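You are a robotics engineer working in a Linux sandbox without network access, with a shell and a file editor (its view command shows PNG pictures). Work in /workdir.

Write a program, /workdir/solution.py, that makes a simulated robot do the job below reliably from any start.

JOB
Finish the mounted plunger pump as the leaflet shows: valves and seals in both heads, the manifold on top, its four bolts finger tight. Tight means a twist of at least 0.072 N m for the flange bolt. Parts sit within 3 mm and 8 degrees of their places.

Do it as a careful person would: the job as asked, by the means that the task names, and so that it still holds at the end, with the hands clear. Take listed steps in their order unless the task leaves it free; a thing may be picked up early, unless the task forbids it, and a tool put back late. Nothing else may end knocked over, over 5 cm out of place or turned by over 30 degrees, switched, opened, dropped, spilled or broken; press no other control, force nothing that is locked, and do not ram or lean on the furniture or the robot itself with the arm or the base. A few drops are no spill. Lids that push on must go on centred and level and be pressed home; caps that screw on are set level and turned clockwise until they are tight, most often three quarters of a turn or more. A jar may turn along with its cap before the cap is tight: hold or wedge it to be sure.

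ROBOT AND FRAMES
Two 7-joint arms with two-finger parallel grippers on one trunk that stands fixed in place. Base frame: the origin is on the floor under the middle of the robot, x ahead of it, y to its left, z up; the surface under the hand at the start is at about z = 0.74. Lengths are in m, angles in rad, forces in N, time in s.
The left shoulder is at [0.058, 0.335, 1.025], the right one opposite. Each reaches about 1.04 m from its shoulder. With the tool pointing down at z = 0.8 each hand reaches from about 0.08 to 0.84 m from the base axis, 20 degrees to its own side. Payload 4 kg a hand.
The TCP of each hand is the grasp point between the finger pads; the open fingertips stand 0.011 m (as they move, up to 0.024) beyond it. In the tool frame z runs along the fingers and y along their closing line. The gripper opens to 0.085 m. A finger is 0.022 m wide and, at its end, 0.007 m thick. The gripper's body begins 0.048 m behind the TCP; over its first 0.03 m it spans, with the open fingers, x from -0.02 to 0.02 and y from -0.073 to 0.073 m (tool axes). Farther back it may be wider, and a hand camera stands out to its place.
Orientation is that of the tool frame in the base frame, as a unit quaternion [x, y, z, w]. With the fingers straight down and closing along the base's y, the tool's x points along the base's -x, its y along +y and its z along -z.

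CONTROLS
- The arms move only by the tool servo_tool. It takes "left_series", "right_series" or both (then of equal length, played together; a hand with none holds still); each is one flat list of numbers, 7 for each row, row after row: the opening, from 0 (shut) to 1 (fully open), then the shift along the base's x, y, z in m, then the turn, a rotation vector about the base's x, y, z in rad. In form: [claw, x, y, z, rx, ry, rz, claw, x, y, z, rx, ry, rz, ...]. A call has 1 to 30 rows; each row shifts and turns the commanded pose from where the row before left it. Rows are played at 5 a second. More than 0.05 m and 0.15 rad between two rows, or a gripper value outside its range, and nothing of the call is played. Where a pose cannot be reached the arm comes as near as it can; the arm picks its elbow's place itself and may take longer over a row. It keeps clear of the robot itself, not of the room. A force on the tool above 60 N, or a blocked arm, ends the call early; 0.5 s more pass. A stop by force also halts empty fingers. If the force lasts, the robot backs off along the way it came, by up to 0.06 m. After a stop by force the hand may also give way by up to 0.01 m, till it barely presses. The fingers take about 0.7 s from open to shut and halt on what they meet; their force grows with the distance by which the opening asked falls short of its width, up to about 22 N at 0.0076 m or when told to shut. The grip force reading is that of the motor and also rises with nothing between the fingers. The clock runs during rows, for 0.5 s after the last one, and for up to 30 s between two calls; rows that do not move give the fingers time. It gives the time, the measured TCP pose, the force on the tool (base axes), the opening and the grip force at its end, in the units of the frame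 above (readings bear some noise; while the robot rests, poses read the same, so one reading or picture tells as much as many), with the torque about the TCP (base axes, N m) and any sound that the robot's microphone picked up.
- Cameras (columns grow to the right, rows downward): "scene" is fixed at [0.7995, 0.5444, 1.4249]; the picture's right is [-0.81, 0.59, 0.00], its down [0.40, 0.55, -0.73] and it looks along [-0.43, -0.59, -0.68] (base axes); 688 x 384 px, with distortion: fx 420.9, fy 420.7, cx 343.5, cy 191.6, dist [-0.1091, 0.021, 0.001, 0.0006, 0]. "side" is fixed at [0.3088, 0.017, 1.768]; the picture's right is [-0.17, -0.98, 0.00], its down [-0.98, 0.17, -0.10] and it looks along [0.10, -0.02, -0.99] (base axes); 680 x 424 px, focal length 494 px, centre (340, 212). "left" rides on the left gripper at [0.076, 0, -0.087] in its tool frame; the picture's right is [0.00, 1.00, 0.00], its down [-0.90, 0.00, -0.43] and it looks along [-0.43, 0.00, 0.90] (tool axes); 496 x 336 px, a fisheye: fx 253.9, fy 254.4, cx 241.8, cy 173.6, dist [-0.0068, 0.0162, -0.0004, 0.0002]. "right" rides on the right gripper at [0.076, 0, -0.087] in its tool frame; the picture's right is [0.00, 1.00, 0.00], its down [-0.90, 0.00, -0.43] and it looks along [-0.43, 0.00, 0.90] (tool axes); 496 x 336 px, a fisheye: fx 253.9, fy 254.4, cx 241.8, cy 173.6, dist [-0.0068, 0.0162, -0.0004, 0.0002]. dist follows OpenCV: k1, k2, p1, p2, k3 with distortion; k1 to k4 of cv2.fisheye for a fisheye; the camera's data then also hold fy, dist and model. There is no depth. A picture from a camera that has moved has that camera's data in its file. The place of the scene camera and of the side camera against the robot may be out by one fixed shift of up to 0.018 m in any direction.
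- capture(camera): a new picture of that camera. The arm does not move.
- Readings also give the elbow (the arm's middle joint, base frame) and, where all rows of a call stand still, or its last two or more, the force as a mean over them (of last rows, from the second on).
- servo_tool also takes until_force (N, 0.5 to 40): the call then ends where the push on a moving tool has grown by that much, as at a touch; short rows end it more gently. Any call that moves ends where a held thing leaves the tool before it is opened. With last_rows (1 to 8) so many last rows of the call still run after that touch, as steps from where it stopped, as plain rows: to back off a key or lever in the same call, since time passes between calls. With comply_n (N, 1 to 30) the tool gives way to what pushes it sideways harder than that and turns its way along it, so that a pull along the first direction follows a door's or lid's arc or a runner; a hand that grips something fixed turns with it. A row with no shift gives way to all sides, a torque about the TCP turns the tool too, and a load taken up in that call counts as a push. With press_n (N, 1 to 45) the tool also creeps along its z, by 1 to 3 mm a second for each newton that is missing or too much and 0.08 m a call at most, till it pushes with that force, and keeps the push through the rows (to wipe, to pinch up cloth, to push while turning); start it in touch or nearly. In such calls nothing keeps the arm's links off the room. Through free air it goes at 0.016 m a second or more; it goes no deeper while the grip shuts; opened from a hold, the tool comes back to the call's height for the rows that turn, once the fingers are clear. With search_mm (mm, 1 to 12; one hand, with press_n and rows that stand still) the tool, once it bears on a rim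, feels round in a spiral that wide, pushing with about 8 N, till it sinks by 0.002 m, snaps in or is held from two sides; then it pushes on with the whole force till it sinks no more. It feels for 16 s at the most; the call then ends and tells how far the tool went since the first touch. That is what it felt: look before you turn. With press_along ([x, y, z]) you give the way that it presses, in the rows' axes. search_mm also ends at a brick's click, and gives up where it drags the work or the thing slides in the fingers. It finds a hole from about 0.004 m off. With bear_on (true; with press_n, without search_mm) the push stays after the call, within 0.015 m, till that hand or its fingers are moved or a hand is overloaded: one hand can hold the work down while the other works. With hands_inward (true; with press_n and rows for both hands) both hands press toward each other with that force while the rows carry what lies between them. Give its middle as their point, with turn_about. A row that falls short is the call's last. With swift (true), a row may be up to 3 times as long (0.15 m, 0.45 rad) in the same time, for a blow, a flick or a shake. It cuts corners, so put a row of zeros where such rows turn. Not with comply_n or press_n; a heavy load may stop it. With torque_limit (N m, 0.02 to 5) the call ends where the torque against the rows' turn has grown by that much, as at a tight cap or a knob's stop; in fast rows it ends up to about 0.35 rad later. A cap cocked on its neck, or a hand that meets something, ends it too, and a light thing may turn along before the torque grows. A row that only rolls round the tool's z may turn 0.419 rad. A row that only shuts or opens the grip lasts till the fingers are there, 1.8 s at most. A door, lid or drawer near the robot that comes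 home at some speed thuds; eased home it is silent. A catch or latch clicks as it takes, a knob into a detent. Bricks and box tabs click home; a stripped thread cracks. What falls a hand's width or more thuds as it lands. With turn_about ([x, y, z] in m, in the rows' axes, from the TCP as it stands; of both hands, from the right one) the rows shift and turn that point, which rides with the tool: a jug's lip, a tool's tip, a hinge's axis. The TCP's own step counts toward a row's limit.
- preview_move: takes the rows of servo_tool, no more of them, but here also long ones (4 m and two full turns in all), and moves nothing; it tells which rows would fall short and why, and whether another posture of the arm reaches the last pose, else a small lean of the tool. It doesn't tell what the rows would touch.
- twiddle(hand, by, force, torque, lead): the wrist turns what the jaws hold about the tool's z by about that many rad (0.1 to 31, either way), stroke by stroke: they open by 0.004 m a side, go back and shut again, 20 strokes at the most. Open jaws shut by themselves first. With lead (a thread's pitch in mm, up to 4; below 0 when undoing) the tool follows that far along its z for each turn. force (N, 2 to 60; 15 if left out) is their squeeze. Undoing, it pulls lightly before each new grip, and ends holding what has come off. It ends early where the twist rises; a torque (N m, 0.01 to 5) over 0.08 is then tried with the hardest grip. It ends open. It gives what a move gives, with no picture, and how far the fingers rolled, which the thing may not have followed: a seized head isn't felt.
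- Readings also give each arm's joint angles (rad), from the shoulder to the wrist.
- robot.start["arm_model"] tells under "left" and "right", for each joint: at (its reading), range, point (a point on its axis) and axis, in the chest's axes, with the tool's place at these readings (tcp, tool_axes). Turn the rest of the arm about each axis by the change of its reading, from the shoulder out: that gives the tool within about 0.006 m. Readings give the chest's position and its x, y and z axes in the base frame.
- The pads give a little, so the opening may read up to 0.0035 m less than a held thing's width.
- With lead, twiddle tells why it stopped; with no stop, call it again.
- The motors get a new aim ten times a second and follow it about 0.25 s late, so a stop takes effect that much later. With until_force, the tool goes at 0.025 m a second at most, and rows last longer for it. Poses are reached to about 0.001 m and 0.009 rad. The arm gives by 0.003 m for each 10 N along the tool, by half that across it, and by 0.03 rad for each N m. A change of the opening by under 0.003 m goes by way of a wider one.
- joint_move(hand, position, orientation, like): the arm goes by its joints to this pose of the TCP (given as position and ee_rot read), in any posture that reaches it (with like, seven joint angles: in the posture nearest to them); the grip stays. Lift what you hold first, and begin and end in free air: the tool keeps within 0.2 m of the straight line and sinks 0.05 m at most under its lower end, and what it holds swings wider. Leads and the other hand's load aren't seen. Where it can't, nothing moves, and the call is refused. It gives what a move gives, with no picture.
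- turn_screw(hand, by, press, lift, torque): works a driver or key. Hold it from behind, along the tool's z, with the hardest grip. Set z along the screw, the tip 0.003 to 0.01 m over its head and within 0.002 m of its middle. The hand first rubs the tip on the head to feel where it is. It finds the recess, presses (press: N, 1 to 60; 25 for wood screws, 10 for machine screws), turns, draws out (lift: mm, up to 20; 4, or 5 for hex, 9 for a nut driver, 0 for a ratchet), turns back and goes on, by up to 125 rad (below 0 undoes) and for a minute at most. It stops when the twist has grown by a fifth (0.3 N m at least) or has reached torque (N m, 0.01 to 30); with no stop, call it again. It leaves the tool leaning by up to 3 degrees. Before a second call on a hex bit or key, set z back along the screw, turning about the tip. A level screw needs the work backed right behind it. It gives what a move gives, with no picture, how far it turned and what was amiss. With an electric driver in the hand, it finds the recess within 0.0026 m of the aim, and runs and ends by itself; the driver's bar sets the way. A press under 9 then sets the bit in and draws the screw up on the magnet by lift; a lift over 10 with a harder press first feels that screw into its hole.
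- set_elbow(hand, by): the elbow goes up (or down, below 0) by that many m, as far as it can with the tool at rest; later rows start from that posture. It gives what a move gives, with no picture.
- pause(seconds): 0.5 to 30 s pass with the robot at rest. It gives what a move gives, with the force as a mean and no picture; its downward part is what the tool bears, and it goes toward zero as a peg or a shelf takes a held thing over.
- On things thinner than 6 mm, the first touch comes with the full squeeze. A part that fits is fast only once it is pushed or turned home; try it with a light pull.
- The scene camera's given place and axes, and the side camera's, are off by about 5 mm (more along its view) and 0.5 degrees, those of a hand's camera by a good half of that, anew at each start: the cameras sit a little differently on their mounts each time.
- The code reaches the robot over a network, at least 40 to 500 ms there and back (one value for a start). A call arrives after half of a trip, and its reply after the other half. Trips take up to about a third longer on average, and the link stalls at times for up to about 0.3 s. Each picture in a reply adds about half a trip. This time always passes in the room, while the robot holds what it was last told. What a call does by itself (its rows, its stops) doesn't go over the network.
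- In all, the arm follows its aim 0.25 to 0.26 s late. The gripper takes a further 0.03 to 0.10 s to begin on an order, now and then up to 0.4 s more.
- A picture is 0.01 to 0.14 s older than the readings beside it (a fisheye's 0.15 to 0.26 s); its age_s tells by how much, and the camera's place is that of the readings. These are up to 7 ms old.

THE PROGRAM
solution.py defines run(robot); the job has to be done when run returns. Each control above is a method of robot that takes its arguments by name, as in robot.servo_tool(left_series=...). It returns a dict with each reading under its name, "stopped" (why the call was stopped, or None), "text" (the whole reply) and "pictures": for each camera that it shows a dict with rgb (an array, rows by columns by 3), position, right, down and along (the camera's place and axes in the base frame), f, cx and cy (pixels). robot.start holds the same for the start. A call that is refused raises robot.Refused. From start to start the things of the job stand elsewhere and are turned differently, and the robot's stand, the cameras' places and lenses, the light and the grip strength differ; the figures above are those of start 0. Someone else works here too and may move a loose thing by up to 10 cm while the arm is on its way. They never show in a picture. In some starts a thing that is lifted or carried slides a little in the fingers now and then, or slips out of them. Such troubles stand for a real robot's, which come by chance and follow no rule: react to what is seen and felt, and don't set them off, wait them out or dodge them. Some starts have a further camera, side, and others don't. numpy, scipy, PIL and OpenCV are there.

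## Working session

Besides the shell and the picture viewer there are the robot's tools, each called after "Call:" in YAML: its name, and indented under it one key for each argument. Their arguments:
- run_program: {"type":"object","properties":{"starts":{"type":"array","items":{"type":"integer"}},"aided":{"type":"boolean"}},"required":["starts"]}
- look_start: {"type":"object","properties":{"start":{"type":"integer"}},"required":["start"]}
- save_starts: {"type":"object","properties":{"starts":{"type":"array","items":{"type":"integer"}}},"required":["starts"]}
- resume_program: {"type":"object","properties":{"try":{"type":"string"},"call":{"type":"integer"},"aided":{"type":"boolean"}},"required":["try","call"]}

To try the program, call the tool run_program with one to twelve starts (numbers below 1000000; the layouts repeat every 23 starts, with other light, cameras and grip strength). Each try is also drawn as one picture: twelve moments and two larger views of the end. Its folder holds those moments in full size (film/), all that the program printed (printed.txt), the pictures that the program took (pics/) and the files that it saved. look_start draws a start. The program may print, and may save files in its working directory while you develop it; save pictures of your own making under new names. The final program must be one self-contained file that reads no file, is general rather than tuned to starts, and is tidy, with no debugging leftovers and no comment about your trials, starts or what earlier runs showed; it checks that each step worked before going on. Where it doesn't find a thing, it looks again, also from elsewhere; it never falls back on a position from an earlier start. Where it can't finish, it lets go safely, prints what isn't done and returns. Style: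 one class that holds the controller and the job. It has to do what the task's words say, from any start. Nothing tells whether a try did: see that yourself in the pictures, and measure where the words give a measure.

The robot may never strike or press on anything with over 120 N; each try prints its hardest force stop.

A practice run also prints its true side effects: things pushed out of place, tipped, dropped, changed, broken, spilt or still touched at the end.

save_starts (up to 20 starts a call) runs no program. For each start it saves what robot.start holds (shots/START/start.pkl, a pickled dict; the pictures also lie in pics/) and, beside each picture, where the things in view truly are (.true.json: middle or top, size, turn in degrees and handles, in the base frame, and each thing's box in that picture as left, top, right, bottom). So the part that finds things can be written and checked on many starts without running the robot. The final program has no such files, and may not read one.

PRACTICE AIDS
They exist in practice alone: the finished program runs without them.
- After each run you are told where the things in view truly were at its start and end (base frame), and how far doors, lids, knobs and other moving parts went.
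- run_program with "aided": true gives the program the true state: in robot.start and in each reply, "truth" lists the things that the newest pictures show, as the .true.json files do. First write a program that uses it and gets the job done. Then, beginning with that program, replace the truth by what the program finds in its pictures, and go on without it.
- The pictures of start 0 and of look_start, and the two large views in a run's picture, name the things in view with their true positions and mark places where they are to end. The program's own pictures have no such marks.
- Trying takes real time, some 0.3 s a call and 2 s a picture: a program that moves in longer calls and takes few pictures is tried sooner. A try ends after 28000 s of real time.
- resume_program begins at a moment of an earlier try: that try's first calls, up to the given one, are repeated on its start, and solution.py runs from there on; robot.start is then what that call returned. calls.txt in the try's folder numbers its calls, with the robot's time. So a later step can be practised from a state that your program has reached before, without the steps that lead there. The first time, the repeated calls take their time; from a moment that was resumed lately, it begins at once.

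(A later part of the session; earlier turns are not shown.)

```bash
cd /workdir && sed -n 1,330p geo.py
```

```text
# ---------------------------------------------------------------- shapes and clearance

def box(x0, x1, y0, y1):
    return np.array([(x0, y0), (x1, y0), (x1, y1), (x0, y1)], float)


def disc(radius, x=0.0, y=0.0):
    return arc(radius, 20, (x, y))[:, :2]


def solid(outline, top, underside=-1.0):
    """An upright prism on a convex outline; its heights count from the pose of the thing that it belongs to."""
    return Record(outline=outline, top=top, underside=underside)


def pump_solids():
    oval = cv2.convexHull(MANIFOLD_OUTLINE[:, :2].astype(np.float32))[:, 0]
    half = [(box(-0.063, 0.048, 0, 0.092), -0.073), (box(-0.037, 0.048, 0, 0.042), 0.005),
            (box(0.013, 0.048, 0, 0.050), 0.005), (box(-0.116, -0.076, 0, 0.030), 0.005),
            (box(-0.116, -0.076, 0, 0.038), -0.012), (box(-0.126, -0.116, 0, 0.045), 0.016),
            (box(-0.017, 0.017, 0, 0.088), -0.007), (box(-0.024, 0.024, 0, 0.088), -0.014),
            (box(0, 0.036, 0, 0.100), -0.05), (box(-0.016, 0.016, 0, 0.140), -0.015, -0.054),
            (box(-0.050, 0, 0.080, 0.106), -0.015, -0.045), (box(-0.027, 0.027, 0.134, 0.143), -0.014, -0.054),
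            (box(0.015, 0.026, 0.134, 0.150), -0.014, -0.054), (box(-0.026, -0.015, 0.134, 0.150), -0.014, -0.054),
            (oval + (0, HEAD_OFFSET), 0.0, -0.012)]
    gearbox = np.array([(-0.076, -0.040), (-0.076, 0.032), (-0.068, 0.048), (-0.037, 0.048),
                        (-0.037, -0.063), (-0.050, -0.063)])
    hose = [solid(disc(0.008, x, np.interp(x, [-0.090, -0.070, -0.045, -0.020], [-0.088, -0.104, -0.116, -0.120])),
                  -0.039, -0.056) for x in np.linspace(-0.090, -0.020, 12)]
    return ([solid(outline * (1, side), *heights) for outline, *heights in half for side in (1, -1)] + hose
            + [solid(gearbox, 0.008), solid(disc(0.013, 0.023), 0.012), solid(disc(0.0115, *HOSE_END), -0.027, -0.055)])


def manifold_solids():
    oval = cv2.convexHull(MANIFOLD_OUTLINE[:, :2].astype(np.float32))[:, 0]
    return [solid(oval + (0, HEAD_OFFSET), 0.0), solid(oval - (0, HEAD_OFFSET), 0.0),
            solid(box(-0.008, 0.008, KNOB, 0.159), 0.0), solid(disc(0.017, 0, KNOB), 0.024)]


SOLIDS = {kind: [solid(disc(part.radius), 0.0, -part.height - 0.001)]
          for kind, part in {**PARTS, **INVERTED, **ASKEW}.items()}
SOLIDS.update({kind: [solid(box(-NECK, PARTS[upright(kind)].height - NECK, -part.width / 2, part.width / 2), 0.0)]
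               for kind, part in FALLEN.items()})
SOLIDS.update(
    edges=[solid(box(*bounds), 0.0005) for bounds in ((-1, -0.294, -1, 1), (-1, 1, 0.59, 1.5), (-1, 1, -1.5, -0.59))],
    pump=pump_solids(), manifold=manifold_solids(), block=[solid(box(-0.046, 0.046, -0.046, 0.046), 0.0)],
    dish=[solid(disc(0.004, *point), 0.0) for point in arc(0.081, 120)[:, :2]] + [solid(disc(0.081), -0.009)],
    leaflet=[solid(box(x - 0.003, 0.196 - x, -0.215, 0.215), 2.75 * (x + 0.004)) for x in np.arange(0, 0.096, 0.004)],
    trunk=[solid(box(-0.2, 0.16, -0.45, 0.45), 1.0)])
MAP_CORNER, MAP_STEP, MAP_SIZE = np.array([0.05, -0.9]), 0.001, (1050, 1800)
MARGINS = {0: 8.0, 2: 3.0, 4: 1.0, 7: 0.3, 11: 0.0}  # sideways room in mm, and the cost of having no more


def painted(background, patches):
    """A map of the table on which each patch, an outline with a value, covers those before it."""
    values = np.full(MAP_SIZE, background, np.float32)
    for outline, value in patches:
        corners = np.rint(16 * (outline - MAP_CORNER)[:, ::-1] / MAP_STEP).astype(np.int32)
        cv2.fillConvexPoly(values, corners, float(value), shift=4)
    return values


def height_maps(things):
    """For each margin, the height of whatever stands within that margin of a point of the table.

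    The maps for routes and their stops also keep above any place that a loose part could have been moved to.
    The maps "under" tell up to which height there is room beneath what hangs over.
    """
    prisms = [solid(turned(part.outline, thing.pose[3]) + thing.pose[:2], thing.pose[2] + part.top,
                    thing.pose[2] + part.underside) for thing in things for part in SOLIDS[thing.kind]]
    heights = painted(TABLE, [(part.outline, part.top) for part in sorted(prisms, key=lambda part: part.top)])
    under = painted(2.0, [(part.outline, part.underside) for part in sorted(prisms, key=lambda part: -part.underside)])
    maps = {("under", margin): cv2.erode(under, cv2.getStructuringElement(cv2.MORPH_ELLIPSE, (2 * margin + 1,) * 2))
            for margin in (0, 2, 7)}
    for margin in range(max(MARGINS) + 1):
        if margin in MARGINS:
            maps[margin] = heights
        heights = cv2.dilate(heights, cv2.getStructuringElement((cv2.MORPH_RECT, cv2.MORPH_CROSS)[margin % 2], (3, 3)))
    return {**maps, "route": np.maximum(maps[7], LOOSE_TOP), "stop": np.maximum(maps[11], LOOSE_TOP)}


def map_index(points):
    index = np.clip(np.rint((points[..., :2] - MAP_CORNER) / MAP_STEP).astype(int), 0, np.subtract(MAP_SIZE, 1))
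    return index[..., 0], index[..., 1]


def height_at(heights, points):
    return heights[map_index(points)]


def is_block(heights):
    return np.abs(heights - BLOCK_TOP) < 0.001


def floor_at(maps, margin, points):
    """The height of what a small part would rest on within the margin of each point; it may lie under an overhang."""
    return np.where(height_at(maps["under", margin], points) > TABLE + 0.02, TABLE, height_at(maps[margin], points))


def leeway(maps, points, margin):
    """How far all points stay above or beneath whatever stands within the margin; below 0 one of them does not."""
    height = points[..., 2]
    beneath = np.where(height > TABLE, height_at(maps["under", margin], points) - height, -1)
    return np.maximum(beneath, height - height_at(maps[margin], points)).min()


@lru_cache
def side_points(kind, levels):
    """Points on the sides of an upright thing, in its own frame, at so many levels from its foot to its top."""
    rims = [(rim_points(part.outline, 0.008), height) for part in SOLIDS[kind]
            for height in np.linspace(-SIZES[kind].height, part.top, levels)]
    return np.vstack([np.c_[rim, np.full(len(rim), height)] for rim, height in rims])


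def surface_points(thing):
    """Points on the sides of a thing where it stands, lifted just off the table."""
    return turned(side_points(thing.kind, 4), thing.pose[3]) + thing.pose[:3] + (0, 0, 0.0005)


def gap_between(thing, other):
    """About how far apart two things are."""
    return np.linalg.norm(surface_points(thing)[:, None] - surface_points(other), axis=-1).min()


def hidden(maps, margin, eyes, point):
    """Whether something stands within the margin of the line from each eye to the point."""
    toward = eyes - point
    toward = toward / toward[..., 2:]
    line = point[..., None, :] + np.arange(0.004, 0.11, 0.006)[:, None] * toward[..., None, :]
    index = map_index(line)
    return ((maps[margin][index] > line[..., 2]) & (maps["under", margin][index] < line[..., 2])).any(-1)


# ---------------------------------------------------------------- the arms
# A hand's pose is (x, y, z, yaw, tilt): the point between the fingertips, the turn about the vertical (not wrapped),
# and the lean about the closing line. At yaw 0 and tilt 0 the fingers point down and the camera is nearest the robot.

def tool_axes(pose):
    cy, sy, ct, st = np.cos(pose[..., 3]), np.sin(pose[..., 3]), np.cos(pose[..., 4]), np.sin(pose[..., 4])
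    return np.stack([np.stack([-ct * cy, -ct * sy, -st], -1), np.stack([-sy, cy, 0 * cy], -1),
                     np.stack([st * cy, st * sy, -ct], -1)], -1)


def raised(pose, by):
    return pose + np.multiply.outer(by, (0, 0, 1, 0, 0))


def wrist_offset(hand, poses):
    return poses[..., :3] - (TIP + 0.3095) * tool_axes(poses)[..., 2] - SHOULDER[hand]


def reach_slack(hand, poses):
    """How far (m) each pose lies within the arm's reach and away from the other, parked arm; below 0 it does not."""
    fingers, wrist = tool_axes(poses)[..., 2], wrist_offset(hand, poses)
    level, span = np.hypot(wrist[..., 0], wrist[..., 1]), np.linalg.norm(wrist, axis=-1)
    bearing = np.arctan2(wrist[..., 1], wrist[..., 0])
    roll = SIDE[hand] * (poses[..., 3] - bearing)
    pitch = np.arctan2(wrist[..., 2], level) - np.arccos(np.clip((span ** 2 - 0.0782) / (0.6288 * span), -1, 1))
    forearm = np.stack([np.cos(pitch) * np.cos(bearing), np.cos(pitch) * np.sin(bearing), np.sin(pitch)], -1)
    bend = np.arccos((forearm * fingers).sum(-1))
    across = np.minimum(SIDE[hand] * poses[..., 1], SIDE[hand] * (wrist[..., 1] + SHOULDER[hand][1]))
    return np.min([0.712 - span, span - 0.255, level - 0.2, across + 0.27,
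                   0.1 * (roll - 0.05), 0.1 * (5.55 - roll), 0.1 * (1.98 - bend)], 0)


def nearer_hand(point):
    return "left" if point[1] > 0 else "right"


def yaw_choices(hand, first, degrees):
    """Yaws so many degrees apart over all that the wrist may roll through."""
    yaws = wrapped(first) + np.radians(np.arange(-720, 721, degrees))
    return yaws[(SIDE[hand] * yaws > -1.4) & (SIDE[hand] * yaws < 6.4)]


def rim_points(corners, spacing):
    """Points along the edges of a polygon."""
    return np.vstack([np.linspace(a, b, int(np.linalg.norm(b - a) / spacing) + 2)[1:]
                      for a, b in zip(corners, np.roll(corners, 1, 0))])


def slab_points(profile, x0, x1, spacing):
    """Points on the rim of a slab that has the profile (y, z) from x0 to x1."""
    rim = rim_points(np.array(profile, float), spacing)
    return np.vstack([np.c_[np.full(len(rim), x), rim] for x in np.linspace(x0, x1, int((x1 - x0) / spacing) + 2)])


@lru_cache
def gripper_points(opening):
    """Points on the gripper, the wrist and their fittings, in tool axes from the point between the fingertips."""
    h = opening / 2
    finger = np.vstack([
        slab_points([(h, 0), (h + 0.0075, 0), (h + 0.008, -0.016), (h + 0.015, -0.022), (h + 0.022, -0.04),
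                     (h, -0.04)], -FINGER / 2, FINGER / 2, 0.007),
        slab_points([(h + 0.001, -0.039), (h + 0.014, -0.039), (0.022, -0.1), (0.007, -0.1)], -0.0198, 0.0198, 0.012),
        slab_points([(h + 0.014, -0.042), (h + 0.027, -0.045), (h + 0.031, -0.051), (0.065, -0.09), (0.065, -0.105),
                     (0.03, -0.105)], -0.014, 0.014, 0.01)])
    wrist = [np.c_[disc(radius), np.full(20, z)] for z, radius in
             [(-0.102, 0.0375), (-0.13, 0.0375), *((z, 0.05) for z in np.arange(-0.16, -0.34, -0.03))]]
    return np.vstack([finger, finger * (1, -1, 1), *wrist,
                      slab_points(box(-0.03, 0.03, -0.102, -0.072), -0.02, 0.02, 0.015),
                      slab_points(box(-0.022, 0.022, -0.159, -0.094), 0.04, 0.115, 0.02),
                      slab_points(box(-0.046, 0.046, -0.185, -0.155), 0.04, 0.075, 0.03),
                      slab_points(box(-0.02, 0.02, -0.15, -0.106), -0.057, -0.037, 0.015)])


def finger_tips(opening):
    points = gripper_points(opening)
    return points[points[:, 2] > -0.01]


def body_points(poses, body):
    return body @ tool_axes(poses).swapaxes(-1, -2) + poses[:, None, :3]


def headroom(heights, poses, body):
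    """For each pose, the least height of the body's points over what stands below them."""
    points = body_points(np.atleast_2d(poses), body)
    return (points[..., 2] - height_at(heights, points)).min(1)


def lift_needed(maps, poses, body):
    """How far each pose has to rise before the hand may travel sideways."""
    return np.maximum(0.012 - headroom(maps["stop"], poses, body), 0)


def pose_costs(hand, poses, body, load, maps):
    """Cost of working at each pose and leaving it upward with the load: tight spots and full stretch cost more."""
    costs = np.full(len(poses), np.inf)
    ok = np.flatnonzero(reach_slack(hand, poses) > 0)
    ok = ok[headroom(maps[0], poses[ok], body[::9]) > 0.0004]
    for margin, cost in MARGINS.items():
        ok = ok[headroom(maps[margin], poses[ok], body) > 0.0004]
        costs[ok] = cost
    ok = np.flatnonzero(costs < np.inf)
    above = raised(poses[ok], lift_needed(maps, poses[ok], np.vstack([body, load])))
    slack = np.minimum(reach_slack(hand, poses[ok]), reach_slack(hand, above))
    costs[ok] += np.where(slack > 0, np.maximum(0.02 - slack, 0) * 50, np.inf)
    return costs


def between(stops, step, turn):
    """Poses along straight lines through the stops, no further apart than step and turn."""
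    legs = []
    for start, end in zip(stops[:-1], stops[1:]):
        count = int(max(np.linalg.norm((end - start)[:3]) / step, np.linalg.norm((end - start)[3:]) / turn)) + 1
        legs.append(np.linspace(start, end, count + 1)[1:])
    return legs


def find_route(hand, start, goal, body, maps):
    """The shortest of a few ways from start to goal that stays in reach and clear of everything, or None."""
    def up_to(pose, height):
        steps = raised(pose, np.linspace(0, max(height - pose[2], 0), 12))
        return steps[max(np.cumprod(reach_slack(hand, steps) > 0.002).sum() - 1, 0)]

    middle = (start[:2] + goal[:2]) / 2
    home = np.array([0.42, 0.2 * SIDE[hand]])
    spots = [point + share * (home - point) for point in (start[:2], middle, goal[:2]) for share in (0, 0.3, 0.6, 1)]
    routes = [[start, goal]]
    for height in TABLE + np.array([0.06, 0.10, 0.13, 0.16, 0.19, 0.23, 0.29]):
        first, last = up_to(start, height), up_to(goal, height)
        routes.append([start, first, last, goal])
        routes += [[start, first, np.r_[spot, height, start[3:]], np.r_[spot, height, goal[3:]], last, goal]
                   for spot in spots]
    routes.sort(key=lambda stops: np.linalg.norm(np.diff(stops, axis=0)[:, :3], axis=1).sum() + 0.02 * len(stops))
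    allowance = min(reach_slack(hand, start), 0) - 0.001
    for stops in routes:
        path = np.vstack(between(stops, 0.012, 0.08))
        if (reach_slack(hand, path).min() > allowance and headroom(maps["route"], path[::4], body).min() > 0.006
                and headroom(maps["route"], path, body).min() > 0.006):
            return [stop for stop, before in zip(stops[1:], stops) if np.abs(stop - before).max() > 1e-6]
    return None


def look_poses(hand, point, maps, body, near, eyes, farther):
    """Free poses from which the hand's camera sees the point, best first.

    Good ones are close, steep, little turned from the pose near, and well apart from the eyes that saw it before.
    """
    yaw, tilt, back, aside, distance = (values.ravel() for values in np.meshgrid(
        yaw_choices(hand, near[3], 20), (-0.25, 0, 0.25, 0.5),
        (-0.05, 0.15, 0.35), (-0.6, -0.3, 0, 0.3, 0.6), farther + np.array([0.15, 0.18, 0.21, 0.25, 0.3, 0.36])))
    poses = np.c_[np.zeros((len(yaw), 3)), yaw, tilt]
    axes = tool_axes(poses)
    ray = np.einsum("nij,nj->ni", axes, np.c_[-np.sin(back) * np.cos(aside), np.sin(aside), np.cos(back) * np.cos(aside)])
    eye = point - distance[:, None] * ray
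    poses[:, :3] = eye - axes @ CAMERA
    costs = 10 * distance + 8 * (1 + ray[:, 2]) + 0.4 * np.abs(yaw - near[3]) + np.abs(tilt - near[4]) + 0.5 * aside ** 2
    for other in eyes:
        costs += 8 * np.maximum(0.5 - np.arccos(np.clip(ray @ (point - other) / np.linalg.norm(point - other), -1, 1)), 0)
    ok = np.flatnonzero((reach_slack(hand, poses) > 0.005) & (ray[:, 2] < -0.6))
    costs[ok] += 5 * hidden(maps, 0, eye[ok], point) + 2 * hidden(maps, 7, eye[ok], point + (0, 0, 0.002))
    ok = ok[np.argsort(costs[ok])]
    for begin in range(0, len(ok), 60):
        batch = poses[ok[begin:begin + 60]]
        yield from batch[lift_needed(maps, batch, body) == 0]


# ---------------------------------------------------------------- grips
# A grip tells how a hand holds an upright thing: the hand's tilt, its turn against the thing, the offset of the
# fingertips from the thing's middle along the hand's heading, their depth below its top, the thing's width between
# them, the opening to come with, and the skew by which the closing jaws will turn the thing.

def grip_poses(top, grip, yaws):
    yaws = np.atleast_1d(yaws)
    return np.c_[top[0] + grip.offset * np.cos(yaws), top[1] + grip.offset * np.sin(yaws),
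                 np.full(len(yaws), top[2] - grip.depth), yaws, np.full(len(yaws), grip.tilt)]


def load_points(kind, grip):
    """Points on the underside of a held thing, in tool axes from the point between the fingertips."""
    pose = grip_poses(np.zeros(3), grip, grip.turn)[0]
    return (side_points(kind, 1) - pose[:3]) @ tool_axes(pose)


def grips(width, degrees, gaps, holds, skew=0.0):
    """Grips for each hand, tilt either way, gap beside the thing and hold (turn, offset, depth, cost), best first."""
    tilts = np.radians(sorted({side * angle for angle in degrees for side in (1, -1)}))
    return sorted((Record(hand=hand, tilt=tilt, turn=turn, offset=offset, depth=depth, width=width, skew=skew,
                          opening=width + 2 * gap, cost=cost + 5 * abs(tilt) + 150 * (0.007 - gap) + 2 * abs(skew))
                   for hand, tilt, gap, (turn, offset, depth, cost) in product(SIDE, tilts, gaps, holds)),
                  key=lambda grip: grip.cost)


def tube_holds(spots, weight):
    """Holds across the manifold's tube at these distances from its point of balance."""
    return [(side * np.pi / 2, side * (MANIFOLD.balance + spot), MANIFOLD.depth, weight * abs(spot))
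```

```bash
cd /workdir && sed -n 330,610p geo.py
```

```text
    return [(side * np.pi / 2, side * (MANIFOLD.balance + spot), MANIFOLD.depth, weight * abs(spot))
            for side in (1, -1) for spot in spots]


def corner_drop(tilt):
    """How far the lower corner of a leaning fingertip lies below its middle."""
    return FINGER / 2 * abs(np.sin(tilt))


def lying_grips(kind, width, degrees, gaps, spots, lifts=(0.002, 0.004), skew=0.0):
    """Grips on a fallen part at these spots (turn, offset, cost), the fingertips' corners at these lifts."""
    holds = [(turn, offset, SIZES[kind].height - lift, cost + 100 * lift)
             for (turn, offset, cost), lift in product(spots, lifts)]
    choices = grips(width, degrees, gaps, holds, skew)
    for grip in choices:
        grip.depth -= corner_drop(grip.tilt)
    return choices


def span(kind):
    """How wide a thing may be between the jaws when they come from any side."""
    return SPAN if kind in FALLEN or kind in ASKEW else SIZES[kind].width


def fallen_valve_grips(kind):
    """Grips across a fallen valve's middle, or a little off it from any side."""
    size = SIZES[kind]
    choices = lying_grips(kind, size.width, (0, 15, 30), (0.007, 0.004), [(0.0, 0.0, 0.0), (np.pi, 0.0, 0.0)])
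    for turn in np.radians(np.arange(0, 180, 30)):
        width = size.width * abs(np.cos(turn)) + PARTS[upright(kind)].height * np.sin(turn)
        spots = [(turn + half, offset, 200 * abs(offset))
                 for half, offset in product((0, np.pi), (0.004, -0.004, 0.008, -0.008))]
        choices += lying_grips(kind, width, (0, 20, 40), (0.003,), spots)
    return choices


def fallen_bolt_grips(kind):
    """Grips on a fallen bolt's head or shank, which need not be square to it."""
    choices = []
    for skew, along in product(np.radians((0, 25, -25, 50, -50)), (-0.005, 0.016, 0.028)):
        width = (SIZES[kind].width if along < 0 else SHANK) / np.cos(skew) + FINGER * abs(np.tan(skew))
        spots = [(turn, along * np.cos(turn), 60 * abs(along)) for turn in (0, np.pi)]
        choices += lying_grips(kind, width, (0, 15, 30, 45), (0.004,), spots, (0.0014,), skew)
    return choices


def carrying_grips(kind):
    """Grips for carrying a thing as it rests, best first."""
    size = SIZES[kind]
    if kind == "manifold":
        return grips(size.width, (0, 8, 15, 22), (0.007, 0.004), tube_holds((0, 0.012, -0.008), 60))
    if kind in FALLEN:
        choices = fallen_valve_grips(kind) if upright(kind) in VALVES else fallen_bolt_grips(kind)
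        return sorted(choices, key=lambda grip: grip.cost)
    holds = [(np.pi / 2, offset, depth, 200 * abs(offset) + 300 * (size.depth - depth))
             for offset in (0, 0.005, -0.005) for depth in (size.depth, 0.004 if kind == "seal" else 0.006)]
    return grips(span(kind), (0, 8, 15, 22, 30, 38, 45), (0.007, 0.004), holds)


def tipping_grips(kind):
    """Slanting grips that tip a part a quarter turn toward upright when the hand leans over the other way.

    The hand leans less toward its camera's side, where the camera would meet the table.
    """
    size = SIZES[kind]
    holds = ([(turn, 0.0, size.height - lift, 100 * lift) for turn, lift in product((0, np.pi), (0.0085, 0.0105))]
             if kind in FALLEN else [(0.0, 0.0, size.depth, 0.0)])
    slanting = grips(size.width, (45,), (0.007, 0.004), holds)
    for grip in slanting:
        grip.tilt -= np.radians(7)
    return [grip for grip in slanting if kind in INVERTED or grip.tilt * np.cos(grip.turn) > 0]


def tipped(kind, grip):
    """What a tipping grip is to the part once that is tipped."""
    size, side = SIZES[kind], np.sign(grip.tilt)
    if kind in INVERTED:
        return Record(hand=grip.hand, tilt=grip.tilt - side * np.pi / 2, turn=np.arccos(side), width=grip.width,
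                      offset=side * (size.height - grip.depth - NECK), depth=size.radius + side * grip.offset)
    return Record(hand=grip.hand, tilt=grip.tilt - side * size.rise, turn=np.pi / 2, width=grip.width,
                  offset=side * (size.height / 2 - grip.depth), depth=NECK + side * grip.offset)


def sliding_grips(kind):
    size = SIZES[kind]
    if kind == "manifold":
        spots = (0, 0.025, -0.02, 0.05, -0.045, 0.075, 0.1)
        return grips(size.width, (0, 15, 30), (0.007,), tube_holds(spots, 20))
    holds = [(0.0, offset, size.height - 0.0108, 0.0) for offset in (0.0025, -0.0025) if upright(kind) in VALVES]
    return [grip for grip in grips(span(kind), (45, 55, 60), (0.005, 0.002), holds) if grip.offset * grip.tilt < 0]


def pick_poses(thing, grip, maps):
    """Poses at which the grip can be taken, and their costs; those like one that has missed cost more."""
    square = thing.pose[3] + grip.turn
    poses = grip_poses(thing.pose, grip, yaw_choices(grip.hand, square, SIZES[thing.kind].step))
    poses[:, 3] += grip.skew
    costs = pose_costs(grip.hand, poses, gripper_points(grip.opening), load_points(thing.kind, grip), maps)
    costs[headroom(maps[0], poses, finger_tips(grip.width + 0.002)) < 0] = np.inf
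    for missed in maps.get("missed", ()):
        costs += 6 * (np.linalg.norm(poses[:, :3] - missed[:3], axis=1) < 0.02) * np.cos(poses[:, 3] - missed[3]) ** 4
    if thing.kind == "bolt":
        costs += 4 * np.abs(wrapped(poses[:, 3] - square, np.pi / 3))
    if thing.kind == "manifold" and thing.pose[2] < LOOSE_TOP:
        sides = surface_points(thing)
        costs += min((cost for margin, cost in MARGINS.items()
                      if margin and height_at(maps[margin], sides).max() < KERB + 0.001), default=np.inf)
    return poses, costs


def seat_poses(seat, grip, maps):
    """Poses at which the held thing is in its seat, or as deep as the fingertips allow, and their costs."""
    yaws = yaw_choices(grip.hand, seat.pose[3] + grip.turn, max(SIZES[seat.kind].step, 10))
    poses = grip_poses(seat.pose, grip, yaws)
    poses[:, 2] = np.maximum(poses[:, 2], seat.floor + 0.001 + corner_drop(grip.tilt))
    return poses, pose_costs(grip.hand, poses, gripper_points(grip.width + 0.006), load_points(seat.kind, grip), maps)


def effort(start, poses):
    """Cost of the way from start to each of the poses."""
    return 0.1 * np.abs(poses[:, 3] - start[3]) + np.linalg.norm(poses[:, :3] - start[:3], axis=1)


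def plan_carry(thing, seat, maps, hands):
    """The cheapest grip with which one of the hands takes the thing to the seat, with the pose to take it at.

    With the thing itself for the seat, it is the cheapest grip for just lifting it.
    """
    best = Record(cost=np.inf, thing=thing, seat=seat)
    tipping = seat.kind != thing.kind
    if tipping and seat.kind != TIPPED.get(thing.kind):
        return best
    for grip in (tipping_grips if tipping else carrying_grips)(thing.kind):
        if grip.cost >= best.cost:
            break
        picks, costs = pick_poses(thing, grip, maps)
        if costs.min() == np.inf:
            continue
        hold = tipped(thing.kind, grip) if tipping else grip
        seats, seat_costs = (picks, costs) if seat is thing else seat_poses(seat, hold, maps)
        costs = costs + grip.cost + effort(hands[grip.hand], picks)
        costs += (seat_costs + 0.1 * np.abs(seats[:, 3] - picks[:, 3:4])).min(1)
        if costs.min() < best.cost:
            pose = picks[costs.argmin()]
            best = Record(cost=costs.min(), thing=thing, seat=seat, grip=grip, entry=pose, pose=pose)
    return best


def taking_cost(thing, maps):
    """The cost of taking a thing with the plainest grips."""
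    return min(pick_poses(thing, grip, maps)[1].min() for grip in carrying_grips(thing.kind)[:4])


def tipping_cost(part, maps):
    """The cost of standing a fallen part up where it lies."""
    def cost(grip):
        taking = pick_poses(part, grip, maps)[1].min()
        return taking if taking == np.inf else taking + seat_poses(seat, tipped(part.kind, grip), maps)[1].min()

    kind = upright(part.kind)
    seat = Record(kind=kind, pose=np.r_[part.pose[:2], TABLE + PARTS[kind].rest, 0], floor=TABLE)
    return min(map(cost, tipping_grips(part.kind)[:8]))


def place_cost(thing, place, maps):
    """The cost of leaving a thing at a place and of taking it on from there."""
    if place.kind not in FALLEN:
        return taking_cost(place, maps)
    laying = tipping_grips(thing.kind) if thing.kind in INVERTED else []
    return tipping_cost(place, maps) + min((seat_poses(place, tipped(thing.kind, grip), maps)[1].min()
                                            for grip in laying), default=0)


def free_places(thing, kind, near, maps, avoid):
    """A few seats on bare table near a point, away from the points to avoid, where a thing can wait as that kind."""
    bare = np.uint8(maps[0] < TABLE + 0.001)
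    bare[map_index(np.reshape(avoid, (-1, 3)))] = 0
    room = MAP_STEP * cv2.distanceTransform(bare, cv2.DIST_L2, 3)
    spots = grid((*near, TABLE + SIZES[kind].rest), 0.36, 0.03).reshape(-1, 3)
    places = []
    for yaw in np.radians(np.arange(0, 360, 15 if kind == "manifold" else 45 if kind in FALLEN else 360)):
        gaps = height_at(room, spots[:, None] + turned(side_points(kind, 1), yaw)).min(1)
        costs = (5 * np.linalg.norm(spots[:, :2] - near, axis=1) - 40 * np.minimum(gaps, 0.08)
                 + 3 * np.abs(spots[:, 0] - 0.45))
        places += [Record(kind=kind, pose=np.r_[spot, yaw], floor=TABLE, cost=cost)
                   for spot, cost in zip(spots[gaps > 0.015], costs[gaps > 0.015])]
    best = []
    for place in sorted(places, key=lambda place: place.cost)[:120]:
        if len(best) == 8 and place.cost >= best[-1].cost:
            break
        place.cost += place_cost(thing, place, maps)
        best = sorted([*best, place], key=lambda place: place.cost)[:8]
    return best


def free_shifts(thing, maps):
    """Ways to slide a thing over the table to where it is easily gripped: cost, direction and shift, best first."""
    shifts, sides = [], surface_points(thing)
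    for length, direction in product((0.025, 0.04, 0.06, 0.08), np.radians(np.arange(0, 360, 5))):
        shift = turned([length, 0, 0], direction)
        if leeway(maps, sides + np.arange(0.004, length + 0.004, 0.004)[:, None, None] * shift / length, 2) > 0:
            moved = Record(kind=thing.kind, pose=thing.pose + np.r_[shift, 0])
            shifts.append((taking_cost(moved, maps) + 20 * length, direction, shift))
    return sorted(shifts, key=lambda shift: shift[0])


def plan_slide(thing, maps, hands):
    """The cheapest way to slide a thing out of a tight spot.

    The hand comes down on the manifold and draws it aside; it reaches for a valve along the table and draws it back.
    """
    best, choices = Record(cost=np.inf, thing=thing), sliding_grips(thing.kind)
    across = thing.kind == "manifold"
    for later, direction, shift in free_shifts(thing, maps) if choices else []:
        for grip in choices:
            if later + grip.cost >= best.cost:
                break
            yaws = yaw_choices(grip.hand, *((thing.pose[3] + grip.turn, 360) if across else (direction, 180)))
            poses, body = grip_poses(thing.pose, grip, yaws), gripper_points(grip.opening)
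            poses = poses[reach_slack(grip.hand, poses) > 0]
            poses = poses[np.array([leeway(maps, points, 0) > 0 for points in body_points(poses, body)], bool)]
            if not len(poses):
                continue
            ends = poses + np.r_[shift, 0, 0]
            entries = poses if across else ends
            costs = np.maximum(*(pose_costs(grip.hand, at, body, body[:0], maps) for at in (entries, ends)))
            costs += later + grip.cost + effort(hands[grip.hand], poses)
            for cost, entry, pose, end in zip(costs, entries, poses, ends):
                if cost < best.cost:
                    snug, wide = (leeway(maps, body_points(np.linspace(pose, end, 30), body), margin) for margin in (0, 2))
                    cost += 1000 * max(0.003 - snug, 0) + 2 * (wide < 0) if snug > 0 else np.inf
                if cost < best.cost:
                    best = Record(cost=cost, thing=thing, grip=grip, entry=entry, pose=pose, shift=shift)
    return best


def low_points(plan):
    """Where the hand comes down among the loose things on its way to a planned grip."""
    points = body_points(np.linspace(plan.entry, plan.pose, 5), gripper_points(plan.grip.opening))
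    return points[points[..., 2] < LOOSE_TOP + 0.01]


def plan_touch(point, opening, maps, hands, yaw=None):
    """The hand and the upright pose in which its fingertips rest on a point, in line with the yaw if one is given."""
    best = Record(cost=np.inf)
    for hand, start in hands.items():
        yaws = yaw_choices(hand, start[3], 10)
        poses = grip_poses(point, Record(offset=0.0, depth=-0.001, tilt=0.0), yaws)
        body = gripper_points(opening)
        costs = pose_costs(hand, poses, body, body[:0], maps) + effort(start, poses)
        costs += 0 if yaw is None else 10 * np.sin(yaws - yaw) ** 2
        if costs.min() < best.cost:
            best = Record(cost=costs.min(), hand=hand, pose=raised(poses[costs.argmin()], -0.001))
    return best


def plan_strokes(bolt, maps):
    """The hand, the pose to begin each stroke at, and the stroke (whole flats, clockwise) for turning a bolt."""
    best = Record(cost=np.inf)
    for hand in SIDE:
        square = bolt.pose[3] + np.pi / 2
        yaws = yaw_choices(hand, square, 10)
        poses = grip_poses(bolt.pose, Record(offset=0.0, depth=0.0065, tilt=0.0), yaws)
        costs = pose_costs(hand, poses, gripper_points(PARTS["bolt"].width + 0.009), np.zeros((0, 3)), maps)
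        for first, flats in product(np.flatnonzero(np.abs(wrapped(yaws - square, np.pi / 3)) < 0.01), (3, 2, 1)):
            if first >= 6 * flats:
                cost = costs[first - 6 * flats:first + 1].max() + 3 / flats + abs(bolt.pose[1] - SHOULDER[hand][1])
                cost += 0.02 * abs(yaws[first])
                if cost < best.cost:
                    best = Record(cost=cost, hand=hand, pose=poses[first], stroke=flats * np.pi / 3)
    return best


def is_seated(pose, seat):
    """Whether a part at that pose lies well within what its seat allows."""
    swing = HEAD_OFFSET * abs(wrapped(pose[3] - seat.pose[3])) if seat.kind == "manifold" else 0
    return np.linalg.norm((pose - seat.pose)[:2]) + swing < 0.0028 and abs(pose[2] - seat.pose[2]) < 0.0018
```

```bash
cd /workdir && sed -n 375,412p job.py; cat parts.py
```

```text
                self.feel(np.r_[plan.entry[:2], self.pose(grip.hand)[2:]], 15)
            raise RuntimeError(f"the {NAMES[thing.kind]} is not between the fingers")
        pose = self.pose(grip.hand)
        grip.offset, _, height = turned(pose[:3] - thing.pose[:3], -pose[3])
        grip.depth = -height
        self.loose = [other for other in self.loose if other is not thing]
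        self.held = plan

    def holds(self, kind, widest):
        return (SHANK if kind == "fallen bolt" else SIZES[kind].width) - 0.003 < self.width() < widest + 0.004

    def release(self):
        self.set_opening(self.held.grip.width + 0.006)
        self.held = None

    def lower(self, seat):
        """Carry the held thing over a seat and lower it till it meets something; returns the pose aimed at."""
        grip, maps = self.held.grip, self.maps()
        poses, costs = seat_poses(seat, grip, maps)
        costs = np.where(reach_slack(grip.hand, poses) > 0, np.minimum(costs, 20), np.inf)
        goal = poses[np.argmin(costs + effort(self.pose(grip.hand), poses))]
        self.travel(self.above(grip.hand, goal, maps), maps)
        if not self.holds(seat.kind, grip.width):
            raise RuntimeError(f"the {NAMES[seat.kind]} slipped out of the fingers")
        self.feel(goal, 4)
        return goal

    def insert(self, seat):
        """Put the held thing into its seat, feeling for it where the thing comes down on the rim."""
        for search in (3, 6, 10):
            goal = self.lower(seat)
            print('#insert', ((self.pose(self.active) - goal) * 1000).round(1))
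            if self.pose(self.active)[2] > goal[2] + 0.0025:
                r = self.still(3, press_n=4, search_mm=search, press_along=[0, 0, -1])
                print('#search', ((self.pose(self.active) - goal) * 1000).round(1), (r['stopped'] or '')[28:90])
            if self.pose(self.active)[2] < goal[2] + 0.004:
                if seat.kind == "bolt":
                    seat.pose[3] = goal[3] - np.pi / 2 + np.pi / 6 * (self.width() > 0.0142)


# ---------------------------------------------------------------- the small parts

PART_OUTLINES = {"blue": arc(0.0072, 40), "white": arc(0.0082, 40), "bolt": polygon(6, 0.0065),
                 "seal": np.vstack([arc(0.0124, 40), arc(0.0083, 20)])}
PART_OUTLINES.update({kind: np.vstack([PART_OUTLINES[upright(kind)], arc(0.0028, 20)]) for kind in INVERTED})


def likeness(kind, tone):
    """How much each tone looks like the top of a part of that kind, from 0 to 1."""
    red, green, blue = np.moveaxis(tone, -1, 0)
    if kind == "blue":
        return ramp(blue - red, 0.8, 1.2)
    if kind == "brass":
        return ramp(green - blue, 0.1, 0.35) * ramp(red - green, 0.2, 0.08)
    if kind == "seal":
        return ramp(-red, 0.1, 0.4) * ramp(blue - red, 1.1, 0.8)
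    grey = ramp(blue - red, 0.05, 0.25) * ramp(blue - red, 1.1, 0.8) * ramp(red - green, 0.1, -0.05)
    return grey * ramp(green, 0.1, 0.45) if kind == "white" else grey


def evidence(views, colours, plane, maps):
    """The edges on a plane, and how much its points look like each of the colours, as means over the views."""
    edges, likes, weights = 0.0, 0.0, 0.3
    for view in views:
        field, weight = edge_field(view, plane)
        weight = weight * in_sight(view, plane, maps)
        tone = tones(view, plane_pixels(view, plane))
        edges, weights = edges + weight * field, weights + weight
        likes = likes + weight * np.array([likeness(colour, tone) for colour in colours])
    return edges / weights, likes / weights


def mean_over(values, shape):
    """The mean of the values under a shape laid at each point."""
    return cv2.filter2D(values, -1, shape / shape.sum())


def part_scores(views, kind, plane, maps):
    """For each point of a plane, how well edges and colours fit the top of a standing part of that kind there."""
    step = plane[1, 0, 0] - plane[0, 0, 0]
    edges, (like,) = evidence(views, ["brass" if kind in INVERTED else kind], plane, maps)
    radius = SIZES[kind].radius
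    distance = np.linalg.norm(grid((0, 0, 0), 0.02, step), axis=-1)
    inside = (distance < radius - 0.001) & (distance > (0.009 if kind == "seal" else 0))
    around = (distance > radius + 0.003) & (distance < radius + 0.007)
    contrast = mean_over(like, inside) - 0.7 * mean_over(like, around)
    outline = arc(0.007, 40) if kind == "bolt" else PART_OUTLINES[kind]
    return np.sqrt(np.maximum(match(edges, outline, step), 0) * np.maximum(contrast, 0))


def fallen_scores(views, kind, plane, maps, yaws):
    """For each point of a plane, how well edges and colours fit a part on its side there, and at which yaw best."""
    step = plane[1, 0, 0] - plane[0, 0, 0]
    colours, lengths, radii = zip(*FALLEN[kind].pieces)
    edges, likes = evidence(views, colours, plane, maps)
    ends = np.cumsum([-NECK, *lengths])
    outline = np.vstack([[(x, side * radius, 0, 1) for side in (1, -1) for x in np.arange(start + 0.001, end, 0.001)]
                         + [(x, y, 1, 0) for y in np.arange(0.001 - radius, radius, 0.001)]
                         for x, start, end, radius in zip(ends[::2], ends, ends[1:], radii)])
    best_scores, best_yaws = np.zeros((2, *plane.shape[:2]))
    for yaw in yaws:
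        x, y, _ = np.moveaxis(turned(grid((0, 0, 0), ends[-1] + 0.008, step), -yaw), -1, 0)
        gaps = [np.max([start - x, x - end, np.abs(y) - radius], 0) for start, end, radius in zip(ends, ends[1:], radii)]
        around = (np.minimum(*gaps) > 0.002) & (np.minimum(*gaps) < 0.006)
        terms = [match(edges, spun(outline, yaw), step)]
        for like, gap, beyond in zip(likes, gaps, (x < ends[0], x > ends[2])):
            beside = np.max([mean_over(like, around & side & (gap < 0.006)) for side in (y > 0, y < 0, beyond)], 0)
            terms.append(mean_over(like, gap < -0.001) - beside)
        scores = np.cbrt(np.maximum(terms, 0).prod(0))
        best_yaws[scores > best_scores] = yaw
        best_scores = np.maximum(best_scores, scores)
    return best_scores, best_yaws


def in_sight(view, plane, maps):
    """Which points of a plane nothing hides from the view."""
    free = ~hidden(maps, 0, view.eye, plane[::4, ::4])
    return np.repeat(np.repeat(free, 4, 0), 4, 1)[:plane.shape[0], :plane.shape[1]]


def postures(kind, floor):
    """How a small part rests over a floor, first as laid out, then after a fall: what it counts as, and its top."""
    if kind == "seal":
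        flat = [(kind, floor + PARTS[kind].height)]
        return [(kind, TABLE + PARTS[kind].rest), *flat] if floor > TABLE + 0.0005 else flat
    if kind == "bolt":
        return [(kind, floor + PARTS[kind].rest),
                *(("fallen bolt", under + FALLEN["fallen bolt"].rest) for under in (floor, BLOCK_TOP))]
    return [(posture, floor + SIZES[posture].rest) for posture in (kind, *TIPPED) if upright(posture) == kind]


def scan(views, kind, centre, half, step, maps):
    """Poses of a small part on a grid about centre, each with its best yaw, and their scores."""
    plane = grid(centre, half, step)
    if kind not in FALLEN:
        return np.dstack([plane, 0 * plane[..., 0]]), part_scores(views, kind, plane, maps)
    yaws = np.radians(np.arange(0, 360, 15 if step > 0.001 else 5))
    scores, yaws = fallen_scores(views, kind, plane - (0, 0, FALLEN[kind].height / 2), maps, yaws)
    return np.dstack([plane, yaws]), scores * (centre[2] < BLOCK_TOP or is_block(height_at(maps[0], plane)))


def find_parts(views, kind, top, centre, half, maps):
    """All that looks like a small part with its top at that height: on the table, in the dish or in the block."""
    poses, scores = scan(views, kind, (*centre, top), half, 0.0012, maps)
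    floors = floor_at(maps, 7 if kind == "fallen bolt" else 0, poses)
    scores *= (floors < KERB) | ((upright(kind) == "bolt") & is_block(floors))
    scores *= 1.3 if kind in ("fallen blue", "fallen white") else 1
    window = 61 if kind == "fallen bolt" else 9
    tops = (scores > (0.35 if upright(kind) in VALVES else 0.45)) & (scores == cv2.dilate(scores, np.ones((window, window))))
    return [Record(kind=kind, pose=pose, score=score) for pose, score in zip(poses[tops], scores[tops])]


def choose_parts(seen, wanted):
    """Of the parts seen, the best ones that lie apart, up to the number wanted of each kind."""
    apart = []
    for part in sorted(seen, key=lambda part: -part.score):
        if all(np.linalg.norm((part.pose - other.pose)[:2]) > 0.014 for other in apart):
            apart.append(part)
    return [part for kind in PARTS for part in [part for part in apart if upright(part.kind) == kind][:wanted[kind]]]


def best_near(views, kind, centre, within, step, maps):
    """The best pose of a small part within that distance of centre, with its kind and score."""
    poses, scores = scan(views, kind, centre, within + (0.04 if kind in FALLEN else 0.02), step, maps)
    scores *= np.linalg.norm(poses[..., :3] - centre, axis=-1) <= within
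    return Record(kind=kind, pose=poses[np.unravel_index(scores.argmax(), scores.shape)], score=scores.max())


def locate_part(views, part, maps):
    """A small part near where it is thought to be, or None: with its posture and exact pose, or else as askew."""
    on_pump, floor = part.pose[2] > LOOSE_TOP, min(floor_at(maps, 0, part.pose), KERB)
    trials = [(upright(part.kind), part.pose[2])] if on_pump else postures(upright(part.kind), floor)
    best = max((best_near(views, kind, np.r_[part.pose[:2], top], 0.032 if kind == "fallen bolt" else 0.013,
                          0.001 if kind in FALLEN else 0.0006, maps) for kind, top in trials),
               key=lambda trial: trial.score)
    askew = f"askew {upright(part.kind)}"
    if best.score < 0.4:
        return Record(kind=askew, pose=part.pose) if on_pump else None
    if best.kind in FALLEN:
        return best
    outline = PART_OUTLINES[best.kind]
    if best.kind == "bolt":
        best.pose[3] = find_outline(views, outline, best.pose, 0.012, np.radians(np.arange(0, 60, 5)), 0.0004)[0][3]

    def scene(pose):
        return [(view, *placed(outline, pose)) for view in views]

    rise = 0.001 if best.kind != "seal" else 0.003 if best.pose[2] > KERB else 0.0001
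    pose, found = fit_edges(scene, best.pose, [0.002, 0.002, rise, 0.1], (3, 3, 2, 1.5))
    if best.kind == "seal":
        pose[2] = max(pose[2], floor + PARTS["seal"].height)
    if sum(share.mean() > 0.4 for share in found) > 1:
        return Record(kind=best.kind, pose=pose)
    return Record(kind=askew, pose=part.pose if on_pump else np.r_[best.pose[:2], floor + ASKEW[askew].rest, 0])


def is_still_there(view, thing, maps):
    """Whether the view shows an upright thing where it was, as far as it can show it."""
    def shows(points):
        return is_clear(view, project(view, points)[None]).all() and not hidden(maps, 7, view.eye, points.mean(0))

    def is_flange_at(end):
        pose, score = find_outline([view], MANIFOLD_OUTLINE, end, 0.045, thing.pose[3:], 0.001)
        return score > 0.2 and np.linalg.norm(pose[:3] - end) < 0.004

    if thing.kind == "manifold":
        ends = [end for end in flange_middles(thing.pose) if shows(placed(MANIFOLD_OUTLINE, np.r_[end, thing.pose[3]])[0])]
        return not ends or any(map(is_flange_at, ends))
    return (thing.kind not in PARTS or not shows(thing.pose[None, :3])
            or best_near([view], thing.kind, thing.pose[:3], 0.003, 0.0008, maps).score > 0.25)


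def share_like(view, kind, top):
    """How much of the middle of a part's top, if it stood there, has the colour of that kind."""
    return likeness(kind, tones(view, project(view, grid(top, 0.003, 0.0005)))).mean()


def locate_block(views, guess):
    """The bolt block with its exact pose near guess, or None."""
    def scene(pose):
        return [(view, *placed(BLOCK_OUTLINE, pose)) for view in views]

    pose, found = fit_edges(scene, guess, [0.003, 0.003, 1e-4, 0.05], (5, 3, 2, 1.5))
    return Record(kind="block", pose=pose) if max(share.mean() for share in found) > 0.5 else None


# ---------------------------------------------------------------- the pump's and the manifold's ends

def right_way_round(views, pose, mark, radius):
    """The pose, turned half round if need be so that a round mark lies at that place of its frame."""
    def score(trial):
        plane = grid(trial[:3] + turned(mark, trial[3]), 0.024, 0.001)
        return match(mean_edge_field(views, plane), arc(radius, 60), 0.001)[20:29, 20:29].max()

    return max((pose, pose + (0, 0, 0, np.pi)), key=score)


def locate_manifold(views, guess, rise):
    """The level manifold with its exact pose near guess, whose height may be off by rise, or None."""
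    outline = both_ends(MANIFOLD_OUTLINE)

    def scene(pose):
        return [(view, *placed(outline, pose)) for view in views]

    pose, found = fit_edges(scene, guess, [0.004, 0.004, rise, 0.03], (6, 4, 3, 2, 1.5))
    shares = np.reshape(found, (len(views), 2, -1)).mean(2)
    return Record(kind="manifold", pose=pose) if shares.max(0).min() > 0.45 else None
```

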